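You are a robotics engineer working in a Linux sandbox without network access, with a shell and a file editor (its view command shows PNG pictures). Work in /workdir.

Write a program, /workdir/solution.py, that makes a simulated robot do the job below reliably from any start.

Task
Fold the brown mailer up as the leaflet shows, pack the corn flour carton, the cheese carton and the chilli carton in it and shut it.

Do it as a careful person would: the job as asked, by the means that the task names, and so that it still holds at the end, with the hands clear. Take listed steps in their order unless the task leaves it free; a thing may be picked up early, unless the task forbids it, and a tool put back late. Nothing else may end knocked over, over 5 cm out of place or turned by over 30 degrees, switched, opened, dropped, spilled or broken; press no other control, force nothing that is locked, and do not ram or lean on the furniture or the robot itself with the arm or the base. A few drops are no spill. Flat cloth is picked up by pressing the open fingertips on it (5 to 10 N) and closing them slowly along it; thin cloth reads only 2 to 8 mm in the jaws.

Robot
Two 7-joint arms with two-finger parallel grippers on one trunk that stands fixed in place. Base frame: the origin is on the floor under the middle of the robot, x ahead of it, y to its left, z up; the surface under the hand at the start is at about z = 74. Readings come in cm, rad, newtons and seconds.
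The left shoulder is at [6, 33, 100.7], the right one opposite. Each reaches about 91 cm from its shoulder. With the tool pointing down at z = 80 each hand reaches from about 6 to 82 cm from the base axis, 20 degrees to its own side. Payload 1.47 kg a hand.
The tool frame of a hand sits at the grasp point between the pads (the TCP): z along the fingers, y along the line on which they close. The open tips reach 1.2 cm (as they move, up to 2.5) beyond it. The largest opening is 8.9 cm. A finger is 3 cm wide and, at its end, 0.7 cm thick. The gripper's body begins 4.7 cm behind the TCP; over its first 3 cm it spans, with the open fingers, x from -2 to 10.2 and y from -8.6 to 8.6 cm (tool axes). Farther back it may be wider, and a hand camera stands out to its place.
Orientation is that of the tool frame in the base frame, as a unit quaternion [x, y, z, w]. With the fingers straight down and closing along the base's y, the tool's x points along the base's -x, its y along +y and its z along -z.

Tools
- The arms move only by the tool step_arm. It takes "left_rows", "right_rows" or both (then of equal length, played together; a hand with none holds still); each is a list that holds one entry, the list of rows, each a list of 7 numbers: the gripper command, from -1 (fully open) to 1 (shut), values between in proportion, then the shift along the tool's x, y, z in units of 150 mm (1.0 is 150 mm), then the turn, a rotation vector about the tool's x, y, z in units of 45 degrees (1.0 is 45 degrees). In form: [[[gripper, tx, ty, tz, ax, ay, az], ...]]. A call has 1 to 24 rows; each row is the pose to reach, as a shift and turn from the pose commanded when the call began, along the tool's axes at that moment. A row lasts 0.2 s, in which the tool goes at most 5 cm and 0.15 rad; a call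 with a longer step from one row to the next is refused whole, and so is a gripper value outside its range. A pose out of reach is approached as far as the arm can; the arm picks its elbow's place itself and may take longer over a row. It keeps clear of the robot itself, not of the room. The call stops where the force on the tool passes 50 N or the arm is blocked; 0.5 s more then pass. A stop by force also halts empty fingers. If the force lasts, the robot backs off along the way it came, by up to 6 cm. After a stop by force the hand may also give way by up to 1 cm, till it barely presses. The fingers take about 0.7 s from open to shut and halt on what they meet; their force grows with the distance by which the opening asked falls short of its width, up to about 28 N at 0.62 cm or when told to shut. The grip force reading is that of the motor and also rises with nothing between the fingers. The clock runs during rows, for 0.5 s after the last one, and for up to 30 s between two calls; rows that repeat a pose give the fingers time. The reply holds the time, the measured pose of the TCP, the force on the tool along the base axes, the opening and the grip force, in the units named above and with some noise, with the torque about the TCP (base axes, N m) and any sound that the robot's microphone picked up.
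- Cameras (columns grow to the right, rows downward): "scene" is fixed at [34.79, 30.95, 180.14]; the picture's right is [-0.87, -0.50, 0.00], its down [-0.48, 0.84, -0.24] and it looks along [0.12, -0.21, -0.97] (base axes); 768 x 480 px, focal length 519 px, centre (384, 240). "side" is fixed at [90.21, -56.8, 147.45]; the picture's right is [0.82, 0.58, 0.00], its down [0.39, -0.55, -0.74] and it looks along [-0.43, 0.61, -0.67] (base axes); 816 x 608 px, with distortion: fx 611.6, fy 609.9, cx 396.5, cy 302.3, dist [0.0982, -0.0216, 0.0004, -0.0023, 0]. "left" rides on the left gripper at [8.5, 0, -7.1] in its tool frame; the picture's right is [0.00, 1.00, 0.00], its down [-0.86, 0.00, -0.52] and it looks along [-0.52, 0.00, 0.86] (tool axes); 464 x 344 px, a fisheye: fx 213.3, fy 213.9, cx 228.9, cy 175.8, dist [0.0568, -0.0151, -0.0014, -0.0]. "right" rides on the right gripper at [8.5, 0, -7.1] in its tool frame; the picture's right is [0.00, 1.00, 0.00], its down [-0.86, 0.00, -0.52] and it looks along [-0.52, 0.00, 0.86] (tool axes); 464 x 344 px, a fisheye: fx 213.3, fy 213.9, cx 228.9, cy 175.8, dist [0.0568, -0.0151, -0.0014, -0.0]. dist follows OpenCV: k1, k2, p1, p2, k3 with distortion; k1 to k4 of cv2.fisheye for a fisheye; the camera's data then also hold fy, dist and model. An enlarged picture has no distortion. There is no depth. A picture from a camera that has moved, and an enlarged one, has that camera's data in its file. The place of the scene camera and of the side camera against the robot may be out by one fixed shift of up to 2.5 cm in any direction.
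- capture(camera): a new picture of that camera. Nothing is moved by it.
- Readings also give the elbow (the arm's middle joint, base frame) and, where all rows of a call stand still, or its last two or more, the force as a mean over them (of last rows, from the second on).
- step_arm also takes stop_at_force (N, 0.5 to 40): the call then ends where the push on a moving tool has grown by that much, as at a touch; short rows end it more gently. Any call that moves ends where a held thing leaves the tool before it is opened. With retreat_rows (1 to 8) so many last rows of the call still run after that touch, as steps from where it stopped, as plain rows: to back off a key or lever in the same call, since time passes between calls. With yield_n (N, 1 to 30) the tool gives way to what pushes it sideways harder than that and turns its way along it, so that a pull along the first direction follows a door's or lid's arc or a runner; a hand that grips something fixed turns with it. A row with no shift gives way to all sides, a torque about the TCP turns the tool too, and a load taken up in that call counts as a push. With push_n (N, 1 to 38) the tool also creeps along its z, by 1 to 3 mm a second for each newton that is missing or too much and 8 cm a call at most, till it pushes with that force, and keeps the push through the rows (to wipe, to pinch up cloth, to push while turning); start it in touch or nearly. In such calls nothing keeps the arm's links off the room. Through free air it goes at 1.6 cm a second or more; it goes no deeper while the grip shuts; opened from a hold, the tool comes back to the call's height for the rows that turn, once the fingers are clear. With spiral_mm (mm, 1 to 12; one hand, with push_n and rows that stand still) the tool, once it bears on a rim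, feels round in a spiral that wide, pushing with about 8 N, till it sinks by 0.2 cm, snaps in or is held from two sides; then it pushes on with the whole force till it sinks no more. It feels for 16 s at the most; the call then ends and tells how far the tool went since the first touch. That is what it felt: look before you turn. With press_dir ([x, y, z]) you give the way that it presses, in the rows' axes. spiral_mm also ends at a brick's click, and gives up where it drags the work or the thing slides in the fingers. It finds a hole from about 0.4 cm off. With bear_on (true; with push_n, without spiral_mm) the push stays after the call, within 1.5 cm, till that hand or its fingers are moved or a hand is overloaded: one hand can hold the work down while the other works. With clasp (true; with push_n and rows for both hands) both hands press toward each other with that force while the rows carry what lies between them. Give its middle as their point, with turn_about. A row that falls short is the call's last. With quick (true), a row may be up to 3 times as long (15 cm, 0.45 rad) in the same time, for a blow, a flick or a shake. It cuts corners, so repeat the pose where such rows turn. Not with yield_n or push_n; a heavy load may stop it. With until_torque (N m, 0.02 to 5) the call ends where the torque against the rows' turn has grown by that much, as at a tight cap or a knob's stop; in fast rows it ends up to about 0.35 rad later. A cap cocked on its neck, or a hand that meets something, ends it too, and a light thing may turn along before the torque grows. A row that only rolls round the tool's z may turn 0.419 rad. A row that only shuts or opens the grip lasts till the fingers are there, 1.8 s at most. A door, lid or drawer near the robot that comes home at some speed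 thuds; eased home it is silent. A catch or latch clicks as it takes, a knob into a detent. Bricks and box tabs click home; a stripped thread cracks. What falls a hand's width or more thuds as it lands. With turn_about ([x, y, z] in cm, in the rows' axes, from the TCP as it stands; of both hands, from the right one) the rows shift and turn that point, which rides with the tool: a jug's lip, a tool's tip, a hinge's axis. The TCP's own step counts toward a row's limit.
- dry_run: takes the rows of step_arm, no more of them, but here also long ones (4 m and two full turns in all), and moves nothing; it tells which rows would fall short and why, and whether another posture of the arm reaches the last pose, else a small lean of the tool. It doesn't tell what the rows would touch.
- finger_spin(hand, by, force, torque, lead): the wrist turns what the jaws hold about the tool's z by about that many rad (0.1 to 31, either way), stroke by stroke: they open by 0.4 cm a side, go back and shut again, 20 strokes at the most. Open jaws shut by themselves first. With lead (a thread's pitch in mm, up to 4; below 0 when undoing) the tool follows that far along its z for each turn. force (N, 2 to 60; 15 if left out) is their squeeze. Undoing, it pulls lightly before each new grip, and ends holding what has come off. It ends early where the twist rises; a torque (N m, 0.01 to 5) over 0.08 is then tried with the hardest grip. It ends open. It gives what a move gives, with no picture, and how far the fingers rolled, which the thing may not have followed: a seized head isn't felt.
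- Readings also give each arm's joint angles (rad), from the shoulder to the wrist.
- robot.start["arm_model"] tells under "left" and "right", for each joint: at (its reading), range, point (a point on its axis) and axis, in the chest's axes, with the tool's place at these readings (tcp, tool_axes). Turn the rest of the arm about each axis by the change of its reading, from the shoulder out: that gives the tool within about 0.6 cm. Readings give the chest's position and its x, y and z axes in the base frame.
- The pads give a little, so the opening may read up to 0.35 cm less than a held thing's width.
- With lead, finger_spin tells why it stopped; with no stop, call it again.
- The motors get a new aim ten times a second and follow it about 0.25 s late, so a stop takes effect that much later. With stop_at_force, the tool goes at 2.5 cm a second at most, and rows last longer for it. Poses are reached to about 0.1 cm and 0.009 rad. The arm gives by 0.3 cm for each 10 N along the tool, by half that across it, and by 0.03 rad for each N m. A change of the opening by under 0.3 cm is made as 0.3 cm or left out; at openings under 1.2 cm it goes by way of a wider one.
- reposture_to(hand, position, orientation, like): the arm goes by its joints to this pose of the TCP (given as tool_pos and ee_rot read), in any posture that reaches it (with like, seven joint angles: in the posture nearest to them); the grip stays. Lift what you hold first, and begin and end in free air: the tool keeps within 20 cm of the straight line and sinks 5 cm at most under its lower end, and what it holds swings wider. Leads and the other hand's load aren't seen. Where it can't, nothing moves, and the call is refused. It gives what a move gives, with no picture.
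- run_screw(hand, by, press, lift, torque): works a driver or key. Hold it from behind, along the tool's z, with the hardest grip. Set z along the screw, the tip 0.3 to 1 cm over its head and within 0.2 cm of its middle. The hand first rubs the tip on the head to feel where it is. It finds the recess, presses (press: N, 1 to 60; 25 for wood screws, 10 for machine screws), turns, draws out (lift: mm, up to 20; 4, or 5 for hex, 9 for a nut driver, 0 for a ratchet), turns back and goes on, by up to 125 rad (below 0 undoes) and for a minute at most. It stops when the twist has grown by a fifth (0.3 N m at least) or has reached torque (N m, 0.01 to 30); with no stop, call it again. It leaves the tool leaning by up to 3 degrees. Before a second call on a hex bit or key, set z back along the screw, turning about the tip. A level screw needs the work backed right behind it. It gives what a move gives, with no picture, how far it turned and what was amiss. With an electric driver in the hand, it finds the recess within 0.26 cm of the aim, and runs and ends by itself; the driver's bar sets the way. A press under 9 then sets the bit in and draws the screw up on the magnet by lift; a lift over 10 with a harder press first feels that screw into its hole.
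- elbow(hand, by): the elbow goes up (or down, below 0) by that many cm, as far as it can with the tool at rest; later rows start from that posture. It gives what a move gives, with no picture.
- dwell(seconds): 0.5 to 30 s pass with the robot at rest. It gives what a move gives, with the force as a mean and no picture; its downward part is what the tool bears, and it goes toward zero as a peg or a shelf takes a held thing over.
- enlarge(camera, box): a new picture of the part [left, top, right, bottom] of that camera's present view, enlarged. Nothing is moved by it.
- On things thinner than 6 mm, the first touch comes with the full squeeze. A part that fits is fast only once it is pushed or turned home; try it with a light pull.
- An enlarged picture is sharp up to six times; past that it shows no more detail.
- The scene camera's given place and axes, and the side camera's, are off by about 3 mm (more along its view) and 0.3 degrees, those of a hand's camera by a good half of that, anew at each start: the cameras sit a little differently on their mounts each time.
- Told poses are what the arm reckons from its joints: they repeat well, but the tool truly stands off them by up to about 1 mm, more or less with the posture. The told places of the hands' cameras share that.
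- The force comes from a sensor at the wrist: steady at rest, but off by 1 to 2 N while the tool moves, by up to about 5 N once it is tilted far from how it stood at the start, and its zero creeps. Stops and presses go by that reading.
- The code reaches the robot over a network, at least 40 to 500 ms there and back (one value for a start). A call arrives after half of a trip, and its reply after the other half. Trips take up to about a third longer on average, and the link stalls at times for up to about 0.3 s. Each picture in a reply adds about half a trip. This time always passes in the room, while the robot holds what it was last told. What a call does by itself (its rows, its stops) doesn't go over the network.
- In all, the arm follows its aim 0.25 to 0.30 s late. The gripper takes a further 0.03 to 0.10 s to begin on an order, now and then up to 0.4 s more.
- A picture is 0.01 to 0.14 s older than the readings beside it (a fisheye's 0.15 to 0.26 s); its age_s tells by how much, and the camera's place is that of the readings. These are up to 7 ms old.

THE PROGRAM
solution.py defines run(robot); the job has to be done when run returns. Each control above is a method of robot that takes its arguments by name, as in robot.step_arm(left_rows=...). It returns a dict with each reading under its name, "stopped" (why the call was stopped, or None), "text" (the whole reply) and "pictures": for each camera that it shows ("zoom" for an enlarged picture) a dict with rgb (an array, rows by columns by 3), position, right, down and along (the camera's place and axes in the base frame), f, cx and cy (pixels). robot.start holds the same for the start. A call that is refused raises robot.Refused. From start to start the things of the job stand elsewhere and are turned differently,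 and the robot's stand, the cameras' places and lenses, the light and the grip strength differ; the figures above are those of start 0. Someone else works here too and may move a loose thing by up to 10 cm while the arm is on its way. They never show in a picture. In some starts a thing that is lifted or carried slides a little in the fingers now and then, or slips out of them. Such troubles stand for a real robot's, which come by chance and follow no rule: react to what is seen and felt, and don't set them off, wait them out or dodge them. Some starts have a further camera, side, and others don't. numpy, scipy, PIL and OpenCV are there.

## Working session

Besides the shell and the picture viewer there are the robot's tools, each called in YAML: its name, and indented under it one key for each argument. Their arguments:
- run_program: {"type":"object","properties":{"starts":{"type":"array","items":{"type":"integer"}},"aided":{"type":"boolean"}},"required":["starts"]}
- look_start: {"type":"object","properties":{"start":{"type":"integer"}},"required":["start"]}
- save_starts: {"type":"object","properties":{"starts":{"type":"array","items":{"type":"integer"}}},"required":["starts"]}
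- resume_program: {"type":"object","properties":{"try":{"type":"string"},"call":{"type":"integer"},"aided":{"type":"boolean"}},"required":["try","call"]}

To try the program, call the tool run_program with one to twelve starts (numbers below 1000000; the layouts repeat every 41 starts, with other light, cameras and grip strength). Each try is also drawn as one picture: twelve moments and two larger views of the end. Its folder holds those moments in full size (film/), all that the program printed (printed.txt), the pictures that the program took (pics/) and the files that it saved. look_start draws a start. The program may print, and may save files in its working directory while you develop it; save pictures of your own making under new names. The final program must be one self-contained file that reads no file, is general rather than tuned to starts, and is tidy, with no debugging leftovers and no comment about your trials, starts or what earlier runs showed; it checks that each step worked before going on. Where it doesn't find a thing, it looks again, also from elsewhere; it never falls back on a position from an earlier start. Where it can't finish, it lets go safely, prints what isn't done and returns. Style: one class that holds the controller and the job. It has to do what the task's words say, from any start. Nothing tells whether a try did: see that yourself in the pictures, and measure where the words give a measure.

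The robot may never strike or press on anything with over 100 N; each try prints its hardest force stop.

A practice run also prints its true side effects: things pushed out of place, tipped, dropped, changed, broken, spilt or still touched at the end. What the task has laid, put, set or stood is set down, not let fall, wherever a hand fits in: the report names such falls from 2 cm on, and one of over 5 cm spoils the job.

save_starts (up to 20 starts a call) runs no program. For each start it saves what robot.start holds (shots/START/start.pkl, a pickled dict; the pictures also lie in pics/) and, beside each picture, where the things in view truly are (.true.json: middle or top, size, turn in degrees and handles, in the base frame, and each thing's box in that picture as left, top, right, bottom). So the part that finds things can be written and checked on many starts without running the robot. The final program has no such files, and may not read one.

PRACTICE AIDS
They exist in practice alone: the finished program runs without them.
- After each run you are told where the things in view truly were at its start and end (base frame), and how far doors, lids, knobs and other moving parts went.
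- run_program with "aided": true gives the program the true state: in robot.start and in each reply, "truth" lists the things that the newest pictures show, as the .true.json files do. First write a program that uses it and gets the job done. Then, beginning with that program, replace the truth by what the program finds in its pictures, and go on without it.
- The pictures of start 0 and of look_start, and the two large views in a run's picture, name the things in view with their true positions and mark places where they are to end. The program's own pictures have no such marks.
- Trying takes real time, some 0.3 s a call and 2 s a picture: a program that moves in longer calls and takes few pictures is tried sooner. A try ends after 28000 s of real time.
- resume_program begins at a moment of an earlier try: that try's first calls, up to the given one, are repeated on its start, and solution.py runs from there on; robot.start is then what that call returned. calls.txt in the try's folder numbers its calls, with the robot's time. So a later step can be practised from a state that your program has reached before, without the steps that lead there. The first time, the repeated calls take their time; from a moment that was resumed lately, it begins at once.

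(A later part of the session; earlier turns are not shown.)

```bash
cd /workdir && sed -n 1,390p src/d_job.py
```

```text
    # ---------------------------------------------------------------- finding the things

    def upright(self, hand, inward=0.0):
        """Fingers down in the base frame, the camera turned inward from the robot's side."""
        return rot(Z, -self.SIDE[hand] * inward) @ np.diag([-1.0, 1, -1])

    def overview(self, x, y):
        self.play({hand: [(vec(x, -side * y, self.table + 27), self.upright(hand), 0)]
                   for hand, side in self.SIDE.items()}, hold=1)
        return [self.view(hand) for hand in self.HANDS]

    def survey(self):
        for hand in self.HANDS:
            self.untwist(hand)
        views = []
        for x, y in ((35, 22), (50, 34), (45, 14)):
            views += self.overview(x, y)
            self.edge = self.edge or self.find_edge(views)
            faces = self.mailer_faces(self.angles)
            guess, _ = self.search(faces, 'card', views, (self.edge + 18, 4, 0), (20, 28, 180), (2, 2, 6))
            self.pose, share = self.fit(lambda _: faces, guess, (3, 3, 8), 'card', views)
            if all([share > 0.6] + [self.find_carton(name, views) for name in self.CARTONS]):
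                return
        raise RuntimeError('the mailer and the three cartons were not all found')

    def find_carton(self, name, views, near=None, span=14):
        faces = self.carton_faces(name)
        guess, spans = ((self.edge + 28, 2, 0), (26, 58, 80)) if near is None else ((*near[:2], 0), (span, span, 80))
        guess, _ = self.search(faces, name, views, guess, spans, (2, 2, 20))
        guess, score = self.search(faces, name, views, guess, (2, 2, 20), (0.5, 0.5, 10))
        pose, share = max((self.fit(lambda _: faces, guess + (0, 0, turn), (3, 3, 20), name, views, (8, 6, 4, 3))
                           for turn in (0, 45, 90, 135)), key=lambda found: found[1])
        found = score > 0.2 and share > 0.45
        if found:
            self.cartons[name] = pose
        return found

    def locate(self, *hands):
        """Looks at the mailer and updates its pose and the angles of the panels that are free to swing."""
        def build(values):
            return self.mailer_faces({**self.angles, **dict(zip(self.loose, values))})

        def fit_from(pose):
            return self.fit(build, [*pose, *(self.angles[name] for name in self.loose)],
                            [2, 2, 6, *self.loose.values()], 'card', views, (20, 14, 14, 9, 6, 4, 3))

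        views = self.views = [self.view(hand) for hand in hands]
        values, share = fit_from(self.pose)
        if share < 0.65:
            guess, _ = self.search(self.mailer_faces(self.angles), 'card', views, self.pose, (14, 14, 42), (2, 2, 6))
            values, share = max((values, share), fit_from(guess), key=lambda found: found[1])
        if share < 0.4:
            raise RuntimeError('the mailer was lost from sight')
        self.pose = values[:3]
        self.angles.update(zip(self.loose, values[3:]))

    def shows_instead(self, angles):
        """Whether the last look shows card where it would only be if panels had these angles."""
        found = []
        for view in self.views:
            feared, hoped = (self.silhouette(view, self.mailer_faces({**self.angles, **change}), self.pose)
                             for change in (angles, {}))
            telling = (cv2.erode(feared, np.ones((3, 3))) > cv2.dilate(hoped, np.ones((7, 7)))) & view['lit']
            found.extend(self.tint(view, 'card')[telling])
        return len(found) > 30 and np.mean(found) > 0.5

    def expect(self, angles, doubt=None):
        """Notes the angles that panels should now have; with a doubt, the next looks measure them."""
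        self.angles.update(angles)
        for name in angles:
            self.loose.pop(name, None)
            if doubt:
                self.loose[name] = doubt

    # ---------------------------------------------------------------- cartons

    def pick(self, name, stretch=False):
        """Grips the carton across its width and returns the hand; to stretch, it leans toward the robot."""
        width = self.CARTONS[name][1]
        for _ in range(5):
            before = self.cartons[name]
            hand = 'left' if before[1] > self.pose[1] else 'right'
            place, axes = self.grasp_pose(hand, name, stretch)
            self.play({hand: [(place + 14 * Z, axes, width + 3)]}, hold=1)
            if not self.find_carton(name, [self.view(hand)], before):
                self.stand_by(hand)
                if not self.find_carton(name, [self.view(either) for either in self.HANDS]):
                    self.find_carton(name, self.overview(self.edge + 22, 34))
                continue
            place, axes = self.grasp_pose(hand, name, stretch)
            if np.linalg.norm((self.cartons[name] - before)[:2]) > 3:
                continue
            self.play({hand: [(place + 9 * Z, axes), place + 2.5 * Z]}, hold=1)
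            aligned = np.linalg.norm(self.tip(hand) - place - 2.5 * Z) < 1.2 and np.allclose(self.axes[hand], axes, atol=0.15)
            if aligned and not self.play({hand: [place]}, stop_at_force=5):
                self.set_jaws(hand, width + 0.6, hold=1)
                self.set_jaws(hand, width - 0.3, hold=4)
                if self.holds(hand, name):
                    self.picked_at = place
                    return hand
                self.set_jaws(hand, width + 3)
            self.play({hand: [self.tip(hand) + 12 * Z]})
            self.stand_by(hand)
        raise RuntimeError(f'the {name} carton could not be picked up')

    def grasp_pose(self, hand, name, stretch):
        x, y, yaw = self.cartons[name]
        inward = (15 - self.SIDE[hand] * yaw) % 180 - 15
        axes = self.upright(hand, inward)
        lean = -self.LEAN if stretch and inward > 80 else self.LEAN
        return vec(x, y, self.table + 0.7) + self.OFF_MIDDLE * axes[:, 0], axes @ rot(Y, -lean)

    def holds(self, hand, name):
        return self.width(hand) > self.CARTONS[name][1] - 0.2 and self.reading[hand + '_gripper_force'] > 4

    def blank_goal(self):
        """Where the flat blank is worked on: within reach, with its front wall on the table."""
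        x = max(self.edge + 11.3, min(self.edge + 15.5, 47.5))
        return vec(x, ramp(x, (51, 56), (-3, -9)), -90)

    def parking_cost(self, name, places):
        """Grows as a carton at these places would lie in the way of the folding or out of easy reach."""
        goal = self.blank_goal()
        rim = np.concatenate([face[0, ::2] for face in self.mailer_faces(self.angles).values()])
        slide = self.placed(self.BLANK_MIDDLE, goal) - self.placed(self.BLANK_MIDDLE, self.pose)
        swept = np.concatenate([self.placed(rim, self.pose) + k * slide for k in np.linspace(0, 1, 5)])[:, :2]
        others = np.array([pose[:2] for other, pose in self.cartons.items() if other != name])
        to_blank, to_others = (np.linalg.norm(places[:, None] - things, axis=2).min(1) for things in (swept, others))
        reach = np.hypot(places[:, 0] - 6, abs(places[:, 1]) - 33)
        lacks = (36 - abs(places[:, 1] - goal[1]), 8 - to_blank, 12 - to_others, reach - 61, 27 - reach)
        return np.maximum(lacks, 0).sum(0)

    def clear_table(self):
        """Puts the cartons that lie in the way of the folding aside."""
        for name in sorted(self.CARTONS, key=lambda name: -abs(self.cartons[name][1])):
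            for _ in range(4):
                here = self.cartons[name][:2]
                ys = np.arange(32, 50 if here[1] > self.pose[1] else 45) * np.sign(here[1] - self.pose[1])
                places = self.grid(np.arange(self.edge + 8, self.edge + 38, 2), ys, 0).reshape(-1, 3)[:, :2]
                costs = self.parking_cost(name, places)
                if self.parking_cost(name, here[None])[0] < costs.min() + 1:
                    break
                self.park(name, places[(costs + 0.02 * np.linalg.norm(places - here, axis=1)).argmin()])

    def park(self, name, where):
        hand = self.pick(name, stretch=True)
        place = vec(*where, self.table + 0.7) + self.OFF_MIDDLE * self.upright(hand, 20)[:, 0]
        axes = self.upright(hand, 20) @ rot(Y, math.copysign(self.LEAN, self.axes[hand][2, 0]))
        self.play({hand: [self.tip(hand) + 3.2 * Z, (place + 3.2 * Z, axes), place + 1.2 * Z]}, speed=14)
        if self.holds(hand, name):
            self.play({hand: [place - 0.1 * Z]}, stop_at_force=3)
            self.cartons[name] = vec(*where, -self.SIDE[hand] * 20)
        self.set_jaws(hand, self.CARTONS[name][1] + 3)
        self.play({hand: [place + 18 * Z]}, hold=1)
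        view = self.view(hand)
        self.find_carton(name, [view], where) or self.find_carton(name, [view])

    def pack(self, name, across):
        """Lays the carton in the box, this far to the right of its middle."""
        for _ in range(4):
            hand = self.pick(name)
            holder, goal = self.OTHER[hand], self.SIDE[hand] * across
            self.shift(hand, 3.2 * Z)
            self.steady_box(holder)
            self.lay_in(hand, name, np.clip(goal, -2.7, 2.7))
            now = self.find_in_box(hand, name)
            for _ in range(3):
                if now is not None and abs(goal) > 2.7 and abs(goal) - now * np.sign(goal) > 0.45:
                    self.slide_aside(hand, now, goal, self.CARTONS[name][1])
                    now = self.find_in_box(hand, name)
            self.shift(holder, vec(4, 0, 8))
            for either in self.HANDS:
                self.stand_by(either)
            if now is not None:
                return
        raise RuntimeError(f'the {name} carton could not be laid in the box')

    def steady_box(self, hand):
        """Rests the fingertips on this hand's side wall."""
        for _ in range(3):
            self.locate(hand)
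            self.move(hand, (vec(15, -1.5, 13), rot(Y, 45) @ self.ACROSS, 0), vec(10.05, -1.5, 7.8))
            self.settle(hand, 10)
            if abs(self.at(hand)[2] - 7.1) < 0.6:
                return
            self.shift(hand, vec(4, 0, 8))
            self.stand_by(hand)
        raise RuntimeError('the box could not be steadied')

    def lay_in(self, hand, name, x):
        """Carries the carton low over the table, lifts it over the wall and lowers it until it bears."""
        before, over = vec(17, -0.6, 8.5), vec(x, -0.6, 8.5)
        self.move(hand, (vec(21, -0.6, 3.9), rot(X, self.LEAN) @ self.ACROSS), speed=14)
        if self.holds(hand, name):
            self.move(hand, before, over, speed=14)
        if self.holds(hand, name):
            self.move(hand, over - 5.2 * Z, stop_at_force=4)
            self.settle(hand, 5)
            if self.at(hand)[2] > 2 and self.holds(hand, name):
                self.move(hand, over, before, vec(26, -0.6, 2.5), speed=14)
                self.settle(hand, 5)
        self.cartons[name] = vec(*self.tip(hand)[:2], self.pose[2] + 90)
        self.set_jaws(hand, self.CARTONS[name][1] + 0.6)

    def find_in_box(self, hand, name):
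        """Where the carton lies across the box, or None if it is not in it."""
        length, width, height = self.CARTONS[name]
        self.move(hand, self.at(hand) * (1, 0, 0) + 13 * Z, (None, None, 0), hold=2)
        self.locate(hand)
        view, xs = self.views[0], np.arange(-10, 10.01, 0.1)
        floor = self.grid(xs * self.SIDE[hand], np.arange(-5.5, 6.01, 0.1), height + 0.3)
        cover = self.sample(self.tint(view, name), self.project(view, self.placed(floor, self.pose))).sum(1)
        area = np.convolve(cover, np.ones(int(5 * width) * 2 + 1), 'same') / 100
        return xs[area.argmax()] if area.max() > 0.3 * length * width else None

    def slide_aside(self, hand, now, goal, width):
        """Pushes the carton toward a side wall with the back of a finger."""
        way = np.sign(goal)
        behind = np.clip(now - way * (width / 2 + 1.9), -6, 6)
        self.move(hand, vec(behind, -0.2, 9), vec(behind, -0.2, 2.6))
        self.settle(hand, 5)
        self.shift(hand, 0.5 * Z, (goal - way * (width / 2 + 1.4) - behind) * X, speed=6)
        self.shift(hand, vec(-0.5 * way, -0.5, 3))

    # ---------------------------------------------------------------- sliding the blank

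    def slide_blank(self, goal):
        """Slides and turns the blank on the table under both hands' fingertips, stroke by stroke."""
        for _ in range(12):
            self.locate(*self.HANDS)
            turn = wrap(goal[2] - self.pose[2])
            travel = self.placed(self.BLANK_MIDDLE, goal) - self.placed(self.BLANK_MIDDLE, self.pose)
            if abs(turn) < 3 and np.linalg.norm(travel) < 1.2:
                return
            turn = 0 if abs(turn) > 40 and np.linalg.norm(travel) > 6 else np.clip(1.1 * turn, -44, 44)
            pivot, middle = self.placed(1.5 * Y, self.pose), self.placed(self.BLANK_MIDDLE, self.pose)
            starts = {hand: (pivot - rot(Z, -turn / 2) @ Y * 11 * side, rot(Z, -turn / 2) @ self.upright(hand, 24))
                      for hand, side in self.SIDE.items()}
            self.play({hand: [(place + 16 * Z, axes, self.OPEN), place - 0.3 * Z] for hand, (place, axes) in starts.items()})
            self.play({hand: [None] for hand in self.HANDS}, hold=6, push_n=10)
            self.play({hand: [(middle + rot(Z, k * turn) @ (self.tip(hand) - middle) + 1.1 * k * travel,
                               rot(Z, k * turn) @ self.axes[hand]) for k in np.linspace(0.25, 1, 4)]
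                       for hand in self.HANDS}, speed=6, hold=1, push_n=10)
            turned = middle + rot(Z, 0.9 * turn) @ (self.placed(0 * Y, self.pose) - middle) + travel
            self.pose = vec(*turned[:2], self.pose[2] + 0.9 * turn)
            self.play({hand: [self.tip(hand) + 10 * Z,
                              (vec(max(self.pose[0], 38), self.pose[1] - 22 * side, self.table + 22), self.upright(hand), 0)]
                       for hand, side in self.SIDE.items()}, hold=1)
        raise RuntimeError('the blank could not be slid into place')

    # ---------------------------------------------------------------- front and back wall

    def hold_base(self, hand, x, opening):
        self.bear_on(hand, x, 0.5, rot(X, 5) @ self.ACROSS, opening)

    def hold_flap(self, hand):
        self.bear_on(hand, 20.5, 0, rot(Y, 35) @ self.ALONG, self.OPEN)

    def let_up(self, hand):
        self.shift(hand, vec(0, -1, 13))
        self.stand_by(hand)

    def raise_lid(self, hand):
        """Leaves the hand pinching its wing of the lid, with the lid and the back wall upright."""
        holder = self.OTHER[hand]
        for squeeze in (6.4, 6.4, 7.2, 7.2, 8):
            self.hold_base(holder, 2, self.OPEN)
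            self.stand_by(hand)
            self.locate(hand)
            if self.peel(hand, squeeze) and self.scoop_lid(hand):
                self.expect({'back': 90, 'lid': 0}, 4)
                return
            self.shift(hand, vec(4, 0, 8))
            self.stand_by(hand)
            self.let_up(holder)
            self.expect({'back': 6}, 8)
            self.locate(*self.HANDS)
        raise RuntimeError('the lid could not be lifted off the table')

    def peel(self, hand, squeeze):
        """Lifts the lid by friction on its wing's far edge, so that the back crease takes a first set."""
        slant = rot(Z, -19.5)
        outward, axes = slant @ Y, slant @ rot(Z, 2) @ rot(X, -3.5) @ self.ALONG
        pad = axes @ self.far_pad(self.OPEN, 0.2, 1.35)
        edge = vec(12.4, 23.7, 0) - 1.35 * slant @ X
        self.move(hand, (edge + 1.2 * outward + 8 * Z - pad, axes, self.OPEN), edge + 1.2 * outward + Z - pad, hold=3)
        free = self.force(hand)
        self.move(hand, edge + 1.2 * outward - 0.5 * Z - pad, speed=1, stop_at_force=2)
        edge[2] = (self.at(hand) + pad)[2] - 0.02
        gap, push = 0.8, 0
        while push < squeeze:
            gap -= 0.2 if push < 2 else 0.12
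            if gap < -1.4:
                return False
            self.move(hand, edge + gap * outward - pad, hold=3)
            push = (self.force(hand) - free) @ outward
        crease = vec(0, 6.4, edge[2])
        arm = edge + gap * outward - crease
        self.move(hand, *[crease + rot(X, a) @ (arm - ramp(a, (0, 12), (0, 0.15)) * Y) - pad for a in range(2, 49, 2)], hold=3)
        push = (self.force(hand) - free) @ rot(X, 48) @ outward
        self.shift(hand, vec(0, 2, 2))
        return push > 1.5

    def scoop_lid(self, hand):
        """Gets a finger under the lifted wing, swings the lid upright and pinches the wing."""
        def pose(angle, radius, opening=self.OPEN):
            late = ramp(angle, (25, 75), (0, 1))
            axes = rot(Z, 17 * (1 - late)) @ rot(Y, 45 * late) @ self.ALONG
            contact = vec(11.8 + 2.4 * late, 6.4, 0.15) + rot(X, angle) @ Y * (radius - 1.3 * late)
            return contact - axes @ self.far_pad(opening, 2.7 + 0.7 * late, 1.5 * (1 - late)), axes, opening

        place, axes, _ = pose(11, 19)
        self.move(hand, (place + 6 * Z, axes), place, hold=3)
        free = self.force(hand)
        for radius in np.arange(18.2, 16, -0.2):
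            self.move(hand, pose(11, radius), hold=3)
            if (self.force(hand) - free)[1] > 2.5:
                break
        else:
            return False
        self.move(hand, *[pose(a, radius) for a in (14, 17, 20, *range(25, 91, 5))], speed=12, hold=1)
        self.move(hand, *[pose(90, radius, opening) for opening in (7, 5, 3, 1.5, 0)], hold=4)
        return self.pinches_card(hand)

    def pinches_card(self, hand):
        return 0.12 < self.width(hand) < 0.7

    def start_front_crease(self, hand):
        """Holds the front wall down and lifts the rest of the blank by the pinched wing."""
        holder = self.OTHER[hand]
        self.let_up(holder)
        self.locate(holder)
        self.bear_on(holder, 4, -9.4, self.ACROSS, self.OPEN, 20)
        start = self.at(hand)
        arc = [start + 12.6 * (rot(X, a) @ Y - Y) for a in range(0, 69, 4)]
        self.move(hand, *arc[1:], *arc[:7:-1], speed=12, hold=1)
        self.shift(holder, vec(1, -3, 6), vec(12, 0, 12))
        self.move(hand, *arc[6::-2], speed=8, hold=1)
        self.stand_by(holder)
        self.expect({'front': 32}, 10)
        self.locate(holder)
        self.hold_base(holder, 5, 0)
        self.set_jaws(hand, 3, hold=1)
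        self.shift(hand, vec(7, 0, 7))
        self.stand_by(hand)
        self.expect({'back': 39}, 10)
        self.locate(hand)
        if min(self.angles['front'], self.angles['back']) < 15:
            raise RuntimeError('the front and back crease took no set')

    def fold_front(self, hand):
        """Folds the front wall far over the base, so that it springs back to nearly upright."""
        def pose(angle, gap=0.0):
            axes = rot(X, ramp(angle, (30, 100), (12, 0))) @ self.ACROSS
            radius = ramp(angle, (30, 70, 100, 130), (6.3, 6, 4.8, 5.4)) + gap
            contact = vec(7.3, -6.4, 0.15) + rot(-X, angle) @ vec(0, -radius, -0.15)
            return contact - axes @ vec(-1.55, 0, -ramp(angle, (30, 70, 95), (2.2, 1.5, 0))), axes

        if self.pose[0] < 43:
            self.let_up(self.OTHER[hand])
            self.slide_blank(vec(min(45, self.edge + 23), -3, -90))
            self.hold_base(self.OTHER[hand], 5, 0)
            self.locate(hand)
        self.move(hand, vec(10, -15, 12), pose(28, 1.7))
        self.move(hand, *map(pose, range(30, 133, 6)), speed=6, hold=1)
        self.move(hand, *map(pose, range(136, 177, 4)), speed=6, stop_at_force=11)
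        self.move(hand, *map(pose, np.linspace(140, 75, 8)), pose(70, 1)[0] + 9 * Z, speed=10)
        self.stand_by(hand)
        self.expect({'front': 71}, 10)

    def fold_back(self, hand):
        """The same for the back wall: first by the wing, then by the wall itself."""
        def pose(angle, inward=0.0, gap=0.0):
            axes = rot(X, -15 * inward) @ rot(Y, 45 * (1 - inward)) @ self.ALONG
            normal = rot(X, angle) @ Z
            contact = vec(12.6 - 6.4 * inward, 6.4, 0.15) + rot(X, angle) @ vec(0, 13 - 7.5 * inward, -0.15 - gap)
            depth = ramp(angle, (70, 95), (2.5, 0))
            lead = max(normal @ axes @ vec(a, b, -depth) for a in (-1.6, 1.6) for b in (-0.65, 0.65))
            return contact - lead * normal, axes

        self.let_up(self.OTHER[hand])
        self.hold_flap(self.OTHER[hand])
        self.locate(hand)
        first = self.angles['back'] - 10
        place, axes = pose(first, gap=1)
        self.move(hand, (vec(24, 6, 18), axes), place + vec(9, 0, 4), place)
        self.move(hand, *map(pose, np.linspace(first, 120, 16)), speed=12)
        inward = [pose(120 + 5 * k, k) for k in np.linspace(0, 1, 7)]
        self.move(hand, *inward, speed=10, hold=1)
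        self.move(hand, *[pose(a, 1) for a in range(130, 171, 4)], speed=6, stop_at_force=11)
```

```bash
cd /workdir && sed -n 391,800p src/d_job.py; cat src/z_run.py
```

```text
        self.move(hand, pose(135, 1), *inward[::-1], *map(pose, range(112, 63, -8)), speed=15)
        self.shift(hand, vec(9, 0, 6))
        self.stand_by(hand)
        self.expect({'back': 73}, 10)
        self.locate(hand)
        if min(self.angles['front'], self.angles['back']) < 55:
            raise RuntimeError('the front and back wall do not stay up')

    # ---------------------------------------------------------------- ears and side walls

    def fold_ear(self, hand, wall):
        """Folds the ear nearly flat on its wall, so that it springs back to a right angle."""
        end = 1 if wall == 'back' else -1
        up = rot(X, end * self.angles[wall]) @ Y * end
        inward = end * np.cross(X, up)
        crease = vec(10.5, 6.4 * end, 0.15) + 2.8 * up

        def pose(angle, gap=0.0):
            axes = rot(Z, -end * ramp(angle, (70, 160), (0, 35))) @ rot(Y, 50) @ self.ACROSS
            cos, sin = math.cos(math.radians(angle)), math.sin(math.radians(angle))
            normal = cos * inward - sin * X
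            lead = 0.15 + gap + abs(normal @ axes[:, :2]) @ (1.6, 0.65)
            place = crease + 4.2 * (cos * X + sin * inward) - lead * normal
            return place + up * max(0, 1.3 - place[2]) / up[2], axes

        (place, axes), steep = pose(-10, 1.5), rot(Y, 30) @ self.ACROSS
        self.move(hand, (place + vec(8, 0, 9), steep, 0), (place + vec(4, 0, 3), axes), place)
        self.move(hand, *map(pose, np.linspace(-10, 175, 17)), speed=10, hold=1)
        self.move(hand, *map(pose, np.linspace(155, 70, 6)), (pose(70)[0] + vec(4, 0, 5), steep), speed=15)
        self.expect({f'{hand} {wall} ear': 85})
        if wall in self.loose:
            self.expect({wall: min(self.angles[wall], 57)}, 8)

    def fold_ears(self, hand):
        """Folds all four ears. The hand ends gripping the front wall."""
        for worker in (hand, self.OTHER[hand]):
            if worker != hand:
                self.pinch_front(hand, 15)
                self.let_up(worker)
                self.locate(worker)
            for wall in ('front', 'back'):
                for _ in range(3):
                    self.fold_ear(worker, wall)
                    self.stand_by(worker)
                    self.locate(worker)
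                    if not self.shows_instead({f'{worker} {wall} ear': 5}):
                        break
                else:
                    raise RuntimeError(f'the {worker} {wall} ear could not be folded')

    def right_back_wall(self, hand):
        """Pushes the back wall up again, which the work on its ears has let sag."""
        def pose(angle):
            return vec(11.2, 7.15, 0.15) + rot(X, angle) @ vec(0, 10, -0.15), rot(Y, 50) @ self.ALONG

        self.move(hand, (vec(23, 8, 13), pose(0)[1]), pose(35)[0] + vec(9, 0, 5), pose(35))
        self.move(hand, *map(pose, np.linspace(35, 96, 8)), speed=10, hold=2)
        self.move(hand, pose(80), pose(70), pose(65)[0] + vec(10, 0, 6), speed=10)
        self.stand_by(hand)
        self.expect({'back': 71}, 8)

    def pinch_front(self, hand, lean=0):
        """Grips the front wall from above and holds it at this lean, which keeps the box in place."""
        axes = rot(X, lean) @ rot(Y, 20) @ self.ALONG
        grip = vec(6, -6.4, 0.15) + rot(X, lean) @ Z * 2.85
        for _ in range(3):
            self.locate(hand)
            sag = 90 - lean - self.angles['front']
            opening, aside = ramp(sag, (0, 15), (6, self.OPEN)), -0.07 * sag * Y
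            self.move(hand, (grip + aside - 13 * axes[:, 2], axes, opening), grip + aside)
            self.move(hand, *[(grip + k * aside, None, k * opening) for k in np.linspace(0.85, 0, 7)], hold=4)
            if self.pinches_card(hand):
                self.expect({'front': 90 - lean})
                return
            self.let_go_wall(hand)
            self.stand_by(hand)
        raise RuntimeError('the front wall could not be gripped')

    def let_go_wall(self, hand):
        self.set_jaws(hand, 4, hold=2)
        self.shift(hand, vec(3, 0, 9))

    def roll_pose(self, outer, inner):
        """Jaws astride the side flap, with its outer wall and its inner wall at these angles."""
        def ray(angle):
            return rot(-Y, angle) @ X

        knee = vec(10.82, 0, 0.15) + 6.51 * ray(outer) + 0.68 * ray(outer + inner / 2)
        contact = knee + ramp(inner, (90, 150), (4.4, 5.55)) * ray(outer + inner) + 0.15 * ray(outer + inner - 90)
        tilt = rot(Y, ramp(inner, (0, 60, 90, 135, 180), (45, 45, 36, 14, 0)))
        across = tilt @ X
        contact = contact + across * 0.65 * np.clip(-4 * ray(outer + inner + 90) @ across, 0, 1)
        opening = np.clip((10.97 - contact[0]) / across[0], 0, min(ramp(inner, (0, 60), (0, 7)), 8.5))
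        axes = tilt @ rot(Z, ramp(outer, (35, 83), (-35, 0))) @ self.ACROSS
        return contact + across * opening / 2 - tilt @ Z * self.shortening(opening), axes, opening

    def raise_side(self, hand):
        """The other hand tips the box so that a finger gets under the side flap, which it then folds up."""
        holder = self.OTHER[hand]
        place, axes = self.at(holder), self.attitude(holder)
        heel, tip = 10.9 * X, rot(Y, 8)
        for _ in range(3):
            self.move(hand, (vec(28, -2, 14), *self.roll_pose(0, 0)[1:]), vec(28, 0, 1.5))
            self.move(holder, (heel + tip @ (place - heel), tip @ axes), hold=1)
            self.move(hand, vec(22.3, 0, 1.5), speed=8)
            self.move(holder, (place, axes), hold=1)
            self.move(hand, *[self.roll_pose(a, 0) for a in range(20, 98, 7)], speed=10, hold=1)
            self.move(hand, *[self.roll_pose(a, 0) for a in range(84, 35, -12)], vec(27, 0, 14), speed=12)
            self.stand_by(hand)
            self.expect({f'{hand} outer': 50}, 10)
            self.locate(hand)
            if not self.shows_instead({f'{hand} outer': 0}):
                self.expect({f'{hand} outer': self.angles[f'{hand} outer']})
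                return
        raise RuntimeError(f'the {hand} side wall could not be raised')

    def raise_sides(self, hand):
        """Raises both side flaps while front and back still lean, so that the ears cannot catch on them."""
        other = self.OTHER[hand]
        self.right_back_wall(hand)
        self.raise_side(hand)
        self.let_go_wall(other)
        self.stand_by(other)
        self.expect({'front': 72}, 8)
        self.pinch_front(hand, 15)
        self.locate(other)
        self.raise_side(other)

    def start_roll(self, hand):
        """Stands the outer wall up and bends the inner wall over between the jaws."""
        self.move(hand, (vec(28, -1, 14), *self.roll_pose(0, 0)[1:]), vec(27.5, 0, 4.5), self.roll_pose(13, 0))
        self.move(hand, *[self.roll_pose(a, 0) for a in range(20, 91, 7)], speed=10, hold=1)
        self.roll_in(hand, *range(10, 61, 10))
        self.lower_elbow(hand)

    def roll_in(self, hand, *angles):
        self.move(hand, *[self.roll_pose(90, a) for a in angles], speed=8, hold=1)

    def clamp_ears(self, hand):
        """Rests the fingertips on this side's two ears and draws them together."""
        self.move(hand, (vec(10.8, -2, 12), self.ALONG, self.OPEN), vec(10.8, 0.6, 9), vec(10.8, 0.6, 6.6))
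        self.press(hand, 6, 6)
        self.draw_ears(hand, 11)

    def draw_ears(self, hand, force):
        """Closes the jaws while they bear on the ears, which stands the front and the back wall up."""
        def pose(opening):
            return vec(ramp(opening, (6, 8.9), (10.5, 10.8)), ramp(opening, (5.6, 8.9), (-0.15, 0.6)), height), None, opening

        height = self.at(hand)[2]
        self.press(hand, force, 4, *map(pose, np.linspace(self.width(hand) - 0.4, 4.4, 15)))

    def ease_ears(self, hand, opening):
        """Lets the front and the back wall lean a little: the side wall only passes them just short of upright."""
        self.press(hand, 6, 2, (None, None, opening))

    def squeeze_side(self, hand):
        """Squeezes the foot of the double wall shut, which also draws the box to just where it is thought to be."""
        height = 1.5
        for attempt in range(4):
            if attempt:
                height = ramp(self.width(hand), (1.5, 2), (0.9, 1.5))
                self.set_jaws(hand, self.width(hand) + 0.6, hold=1)
            self.move(hand, (vec(10.4, 0, height), self.ACROSS), (vec(10.48, 0, height), None, 0), speed=4, hold=10)
            if self.width(hand) < 1.02:
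                break
        if self.width(hand) < 0.7:
            raise RuntimeError(f'the {hand} side wall could not be gripped')

    def seat_tabs(self, hand):
        """Presses the double wall down with the gripper's body. The jaws end astride it.

        Tabs that stand beside their slots are drawn over them by shutting the jaws under the press.
        """
        clicks = self.clicks
        self.set_jaws(hand, 1.35, hold=2)
        self.move(hand, vec(10.48, 0, 1.5), (vec(10.48, 0.3, 2), rot(X, 24) @ self.ACROSS), speed=5, hold=1)
        self.settle(hand, 10)
        self.press(hand, 25, 12)
        if self.clicks == clicks:
            for opening in (0, 1.35):
                self.press(hand, 25, 12, (None, None, opening))
        self.set_jaws(hand, 2.5, hold=2)
        self.shift(hand, vec(0, -0.3, 1.8), speed=8)
        self.move(hand, (vec(10.4, 0, 2.3), self.ACROSS), speed=5)

    def lock_side(self, hand, clamp=None):
        """Squeezes and presses the double wall until its tabs click home; a clamping hand varies its hold."""
        clicks = self.clicks
        self.roll_in(hand, 150, 160)
        self.move(hand, (vec(9.9, 0, 1.4), None, 2.2), (vec(10.2, 0, 1.5), None, 1.5), speed=4, hold=2)
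        for attempt in range(7):
            if clamp and attempt:
                if attempt % 3 == 1:
                    self.draw_ears(clamp, 14)
                self.ease_ears(clamp, 5.2 + (attempt - 1) % 3)
            self.squeeze_side(hand)
            self.seat_tabs(hand)
            if self.clicks > clicks:
                self.expect({f'{hand} {panel}': 90 for panel in ('outer', 'top', 'inner', 'front ear', 'back ear')})
                self.expect({'front': 90, 'back': 89})
                return
        raise RuntimeError(f'the {hand} side wall did not lock')

    def first_side(self, hand):
        holder = self.OTHER[hand]
        self.start_roll(hand)
        self.let_go_wall(holder)
        self.clamp_ears(holder)
        self.roll_in(hand, 70, 80, 88)
        for angle, opening in zip((97, 107, 115, 123, 131, 140), np.linspace(4.85, 7.1, 6)):
            self.ease_ears(holder, opening)
            self.roll_in(hand, angle)
        self.lock_side(hand, holder)
        self.shift(holder, 9 * Z, speed=8)
        self.stand_by(holder)

    def second_side(self, hand):
        """The other hand is still astride the first side wall, and holds the box by it."""
        holder = self.OTHER[hand]
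        self.expect({f'{hand} outer': 35}, 10)
        self.locate(hand)
        self.squeeze_side(holder)
        self.start_roll(hand)
        self.roll_in(hand, *range(70, 141, 10))
        self.lock_side(hand)
        self.set_jaws(holder, 2.5, hold=2)
        for either in self.HANDS:
            self.move(either, vec(10.5, -0.5, 4), vec(10.5, -2, 10), speed=12)
            self.stand_by(either)
        self.locate(*self.HANDS)
        for either in self.HANDS:
            if self.shows_instead({f'{either} outer': 52, f'{either} top': 50, f'{either} inner': 60}):
                raise RuntimeError(f'the {either} side wall came undone')

    # ---------------------------------------------------------------- the lid

    def lid_corner(self, lid):
        """The crease between lid and tuck; the lid's angle is 0 upright and 90 shut."""
        return vec(0, 6.4, 6.67) + rot(X, lid) @ Z * 12.43

    def crease_tuck(self, hand):
        """Pinches the tuck and turns it far over, while the lid leans back to spare the wrist."""
        slanted = rot(Y, 55) @ self.ALONG

        def pose(tuck, lid=0.0, gap=0.0):
            turn = rot(X, tuck + lid)
            return self.lid_corner(lid) + 5 * X + turn @ (3.2 * Z - gap * slanted[:, 2]), turn @ slanted

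        lid = self.angles['lid']
        self.move(hand, vec(24, -2, 28), (*pose(0, lid, 9), 6), pose(0, lid))
        self.move(hand, (*pose(0), 0), hold=4)
        if not self.pinches_card(hand):
            raise RuntimeError('the tuck could not be gripped')
        self.move(hand, *[pose(a, ramp(a, (50, 128), (0, -30))) for a in np.linspace(0, 128, 16)], speed=12, hold=1)
        self.move(hand, *[pose(a, ramp(a, (70, 128), (4, -30))) for a in np.linspace(128, 70, 7)], (None, None, 3), hold=2)
        self.move(hand, pose(70, 0, 7))
        self.stand_by(hand)
        self.expect({'tuck': 65}, 10)

    def crease_wing(self, hand):
        """Folds the wing nearly flat on the lid between the jaws, so that it springs back to a right angle."""
        axes = rot(Y, 72) @ self.ALONG

        def pose(angle, gap=0.0):
            cos, sin = math.cos(math.radians(angle)), math.sin(math.radians(angle))
            contact = vec(9.68, 6.4, 12.9) + 4.1 * vec(cos, -sin, 0) + (0.15 + gap) * vec(sin, cos, 0)
            contact += vec(0.5 * sin, 0.65 * np.clip(4 * cos, 0, 1), 0)
            opening = max(0, 6.55 + ramp(angle, (90, 150), (0.6, 0)) - contact[1])
            return contact + Y * opening / 2 + axes[:, 2] * self.shortening(opening), axes, opening

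        place = pose(-12, 0.8)[0]
        self.move(hand, (place + vec(10, 0, 6), axes, 0), place)
        self.move(hand, *map(pose, np.linspace(-12, 165, 17)), speed=8, hold=3)
        self.move(hand, *map(pose, np.linspace(155, 75, 6)), pose(75)[0] + vec(9, 0, 3), speed=10)
        self.stand_by(hand)
        self.expect({f'{hand} wing': 88}, 8)

    def crease_flaps(self):
        for hand in ('right', 'left'):
            holder = self.OTHER[hand]
            self.pinch_front(holder)
            self.locate(hand)
            if hand == 'right':
                self.crease_tuck(hand)
            self.crease_wing(hand)
            self.let_go_wall(holder)
            self.stand_by(holder)

    def corner_pose(self, lid, tuck, radius, slack=0.0, opening=None):
        """Jaws astride the lid's corner: one fingertip on the lid, the other at this radius on the tuck."""
        tilt = max(0, lid - 43)
        rear, slope = math.radians(lid - tilt), math.radians(lid - tilt + tuck - 90)
        depth = radius * math.sin(slope) - 0.15 * math.cos(slope)
        back = max(depth, 0) * math.tan(rear) + 0.15 / math.cos(rear) + slack
        opening = opening or back + radius * math.cos(slope) + 0.15 * math.sin(slope)
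        place = self.lid_corner(lid) + rot(X, tilt) @ vec(0, back - opening / 2, -depth - self.shortening(opening))
        return place, rot(X, tilt) @ self.ALONG, opening

    def shut(self, hand):
        """Carries the lid down by its corner with the tuck bent in, then presses it home."""
        def carried(lid, opening=None):
            stages = (6, 30, 45, 73)
            return self.corner_pose(lid, ramp(lid, stages, (92, 122, 125, 125)), ramp(lid, stages, (4.7, 4, 3.4, 3.1)),
                                    opening=opening)

        def pushed(lid, tilt, radius):
            axes = rot(X, tilt) @ self.ALONG
            return vec(0, 6.4, 6.67) + rot(X, lid) @ vec(0, 0.15, radius) - axes @ self.far_pad(7.5, 0), axes

        self.locate(*self.HANDS)
        place, axes, opening = self.corner_pose(0, 62, 4.7, 1.8)
        self.move(hand, (vec(20, -3, 29), axes, opening), place + 6 * Z, place)
        self.move(hand, self.corner_pose(3, 78, 4.7, 0.8), self.corner_pose(6, 92, 4.7, 0.3), speed=5, hold=1)
        self.move(hand, *map(carried, np.linspace(10, 73, 15)), speed=6, hold=2)
        self.move(hand, carried(73, 6), carried(73, 7.5), speed=4, hold=1)
        self.move(hand, pushed(76, 20, 8.2), pushed(82, 8, 8.6), pushed(88, 3, 9), speed=5, hold=1)
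        self.press(hand, 10, 8)
        if self.at(hand)[2] > 5.9:
            self.press(hand, 16, 8)
        home = self.at(hand)[2] < 5.9
        self.shift(hand, 12 * Z, speed=8)
        self.stand_by(hand)
        self.expect({'lid': 90}, 15)
        self.expect({'tuck': 90, 'left wing': 90, 'right wing': 90})
        self.locate(*self.HANDS)
        if not home or self.angles['lid'] < 82:
            raise RuntimeError('the lid does not stay shut')

    # ---------------------------------------------------------------- the job

    def steps(self):
        return [
            ('finding the things', self.survey),
            ('putting the cartons aside', self.clear_table),
            ('turning the blank', lambda: self.slide_blank(self.blank_goal())),
            ('raising the lid', lambda: self.raise_lid('right')),
            ('creasing the front wall', lambda: self.start_front_crease('right')),
            ('folding the front wall', lambda: self.fold_front('right')),
            ('folding the back wall', lambda: self.fold_back('right')),
            ('folding the ears', lambda: self.fold_ears('right')),
            ('raising the side walls', lambda: self.raise_sides('left')),
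            ('rolling the right side wall', lambda: self.first_side('right')),
            ('rolling the left side wall', lambda: self.second_side('left')),
            ('packing the corn flour', lambda: self.pack('corn flour', -6.2)),
            ('packing the cheese', lambda: self.pack('cheese', 6.45)),
            ('packing the chilli', lambda: self.pack('chilli', 0.25)),
            ('folding the tuck and the wings', self.crease_flaps),
            ('shutting the lid', lambda: self.shut('right')),
        ]

    def let_go(self):
        for hand in self.HANDS:
            try:
                self.sync(hand)
                if any(self.holds(hand, name) for name in self.CARTONS):
                    self.play({hand: [vec(*place[:2], self.table + 9) for place in (self.tip(hand), self.picked_at)]}, speed=8)
                    self.play({hand: [self.picked_at]}, stop_at_force=4)
                self.set_jaws(hand, min(self.OPEN, self.width(hand) + 4))
                self.play({hand: [self.tip(hand) - 8 * self.axes[hand][:, 2]]}, speed=8)
            except (RuntimeError, self.robot.Refused) as trouble:
                print(f'The {hand} hand could not draw back: {trouble}')

    def work(self):
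        steps = self.steps()
        for done, (_, step) in enumerate(steps):
            try:
                step()
            except (RuntimeError, self.robot.Refused) as trouble:
                self.let_go()
                print(f'Gave up: {trouble}. Not done: ' + ', '.join(name for name, _ in steps[done:]) + '.')
                return
        print('The mailer is folded, packed and shut.')


def run(robot):
    MailerPacker(robot).work()
```

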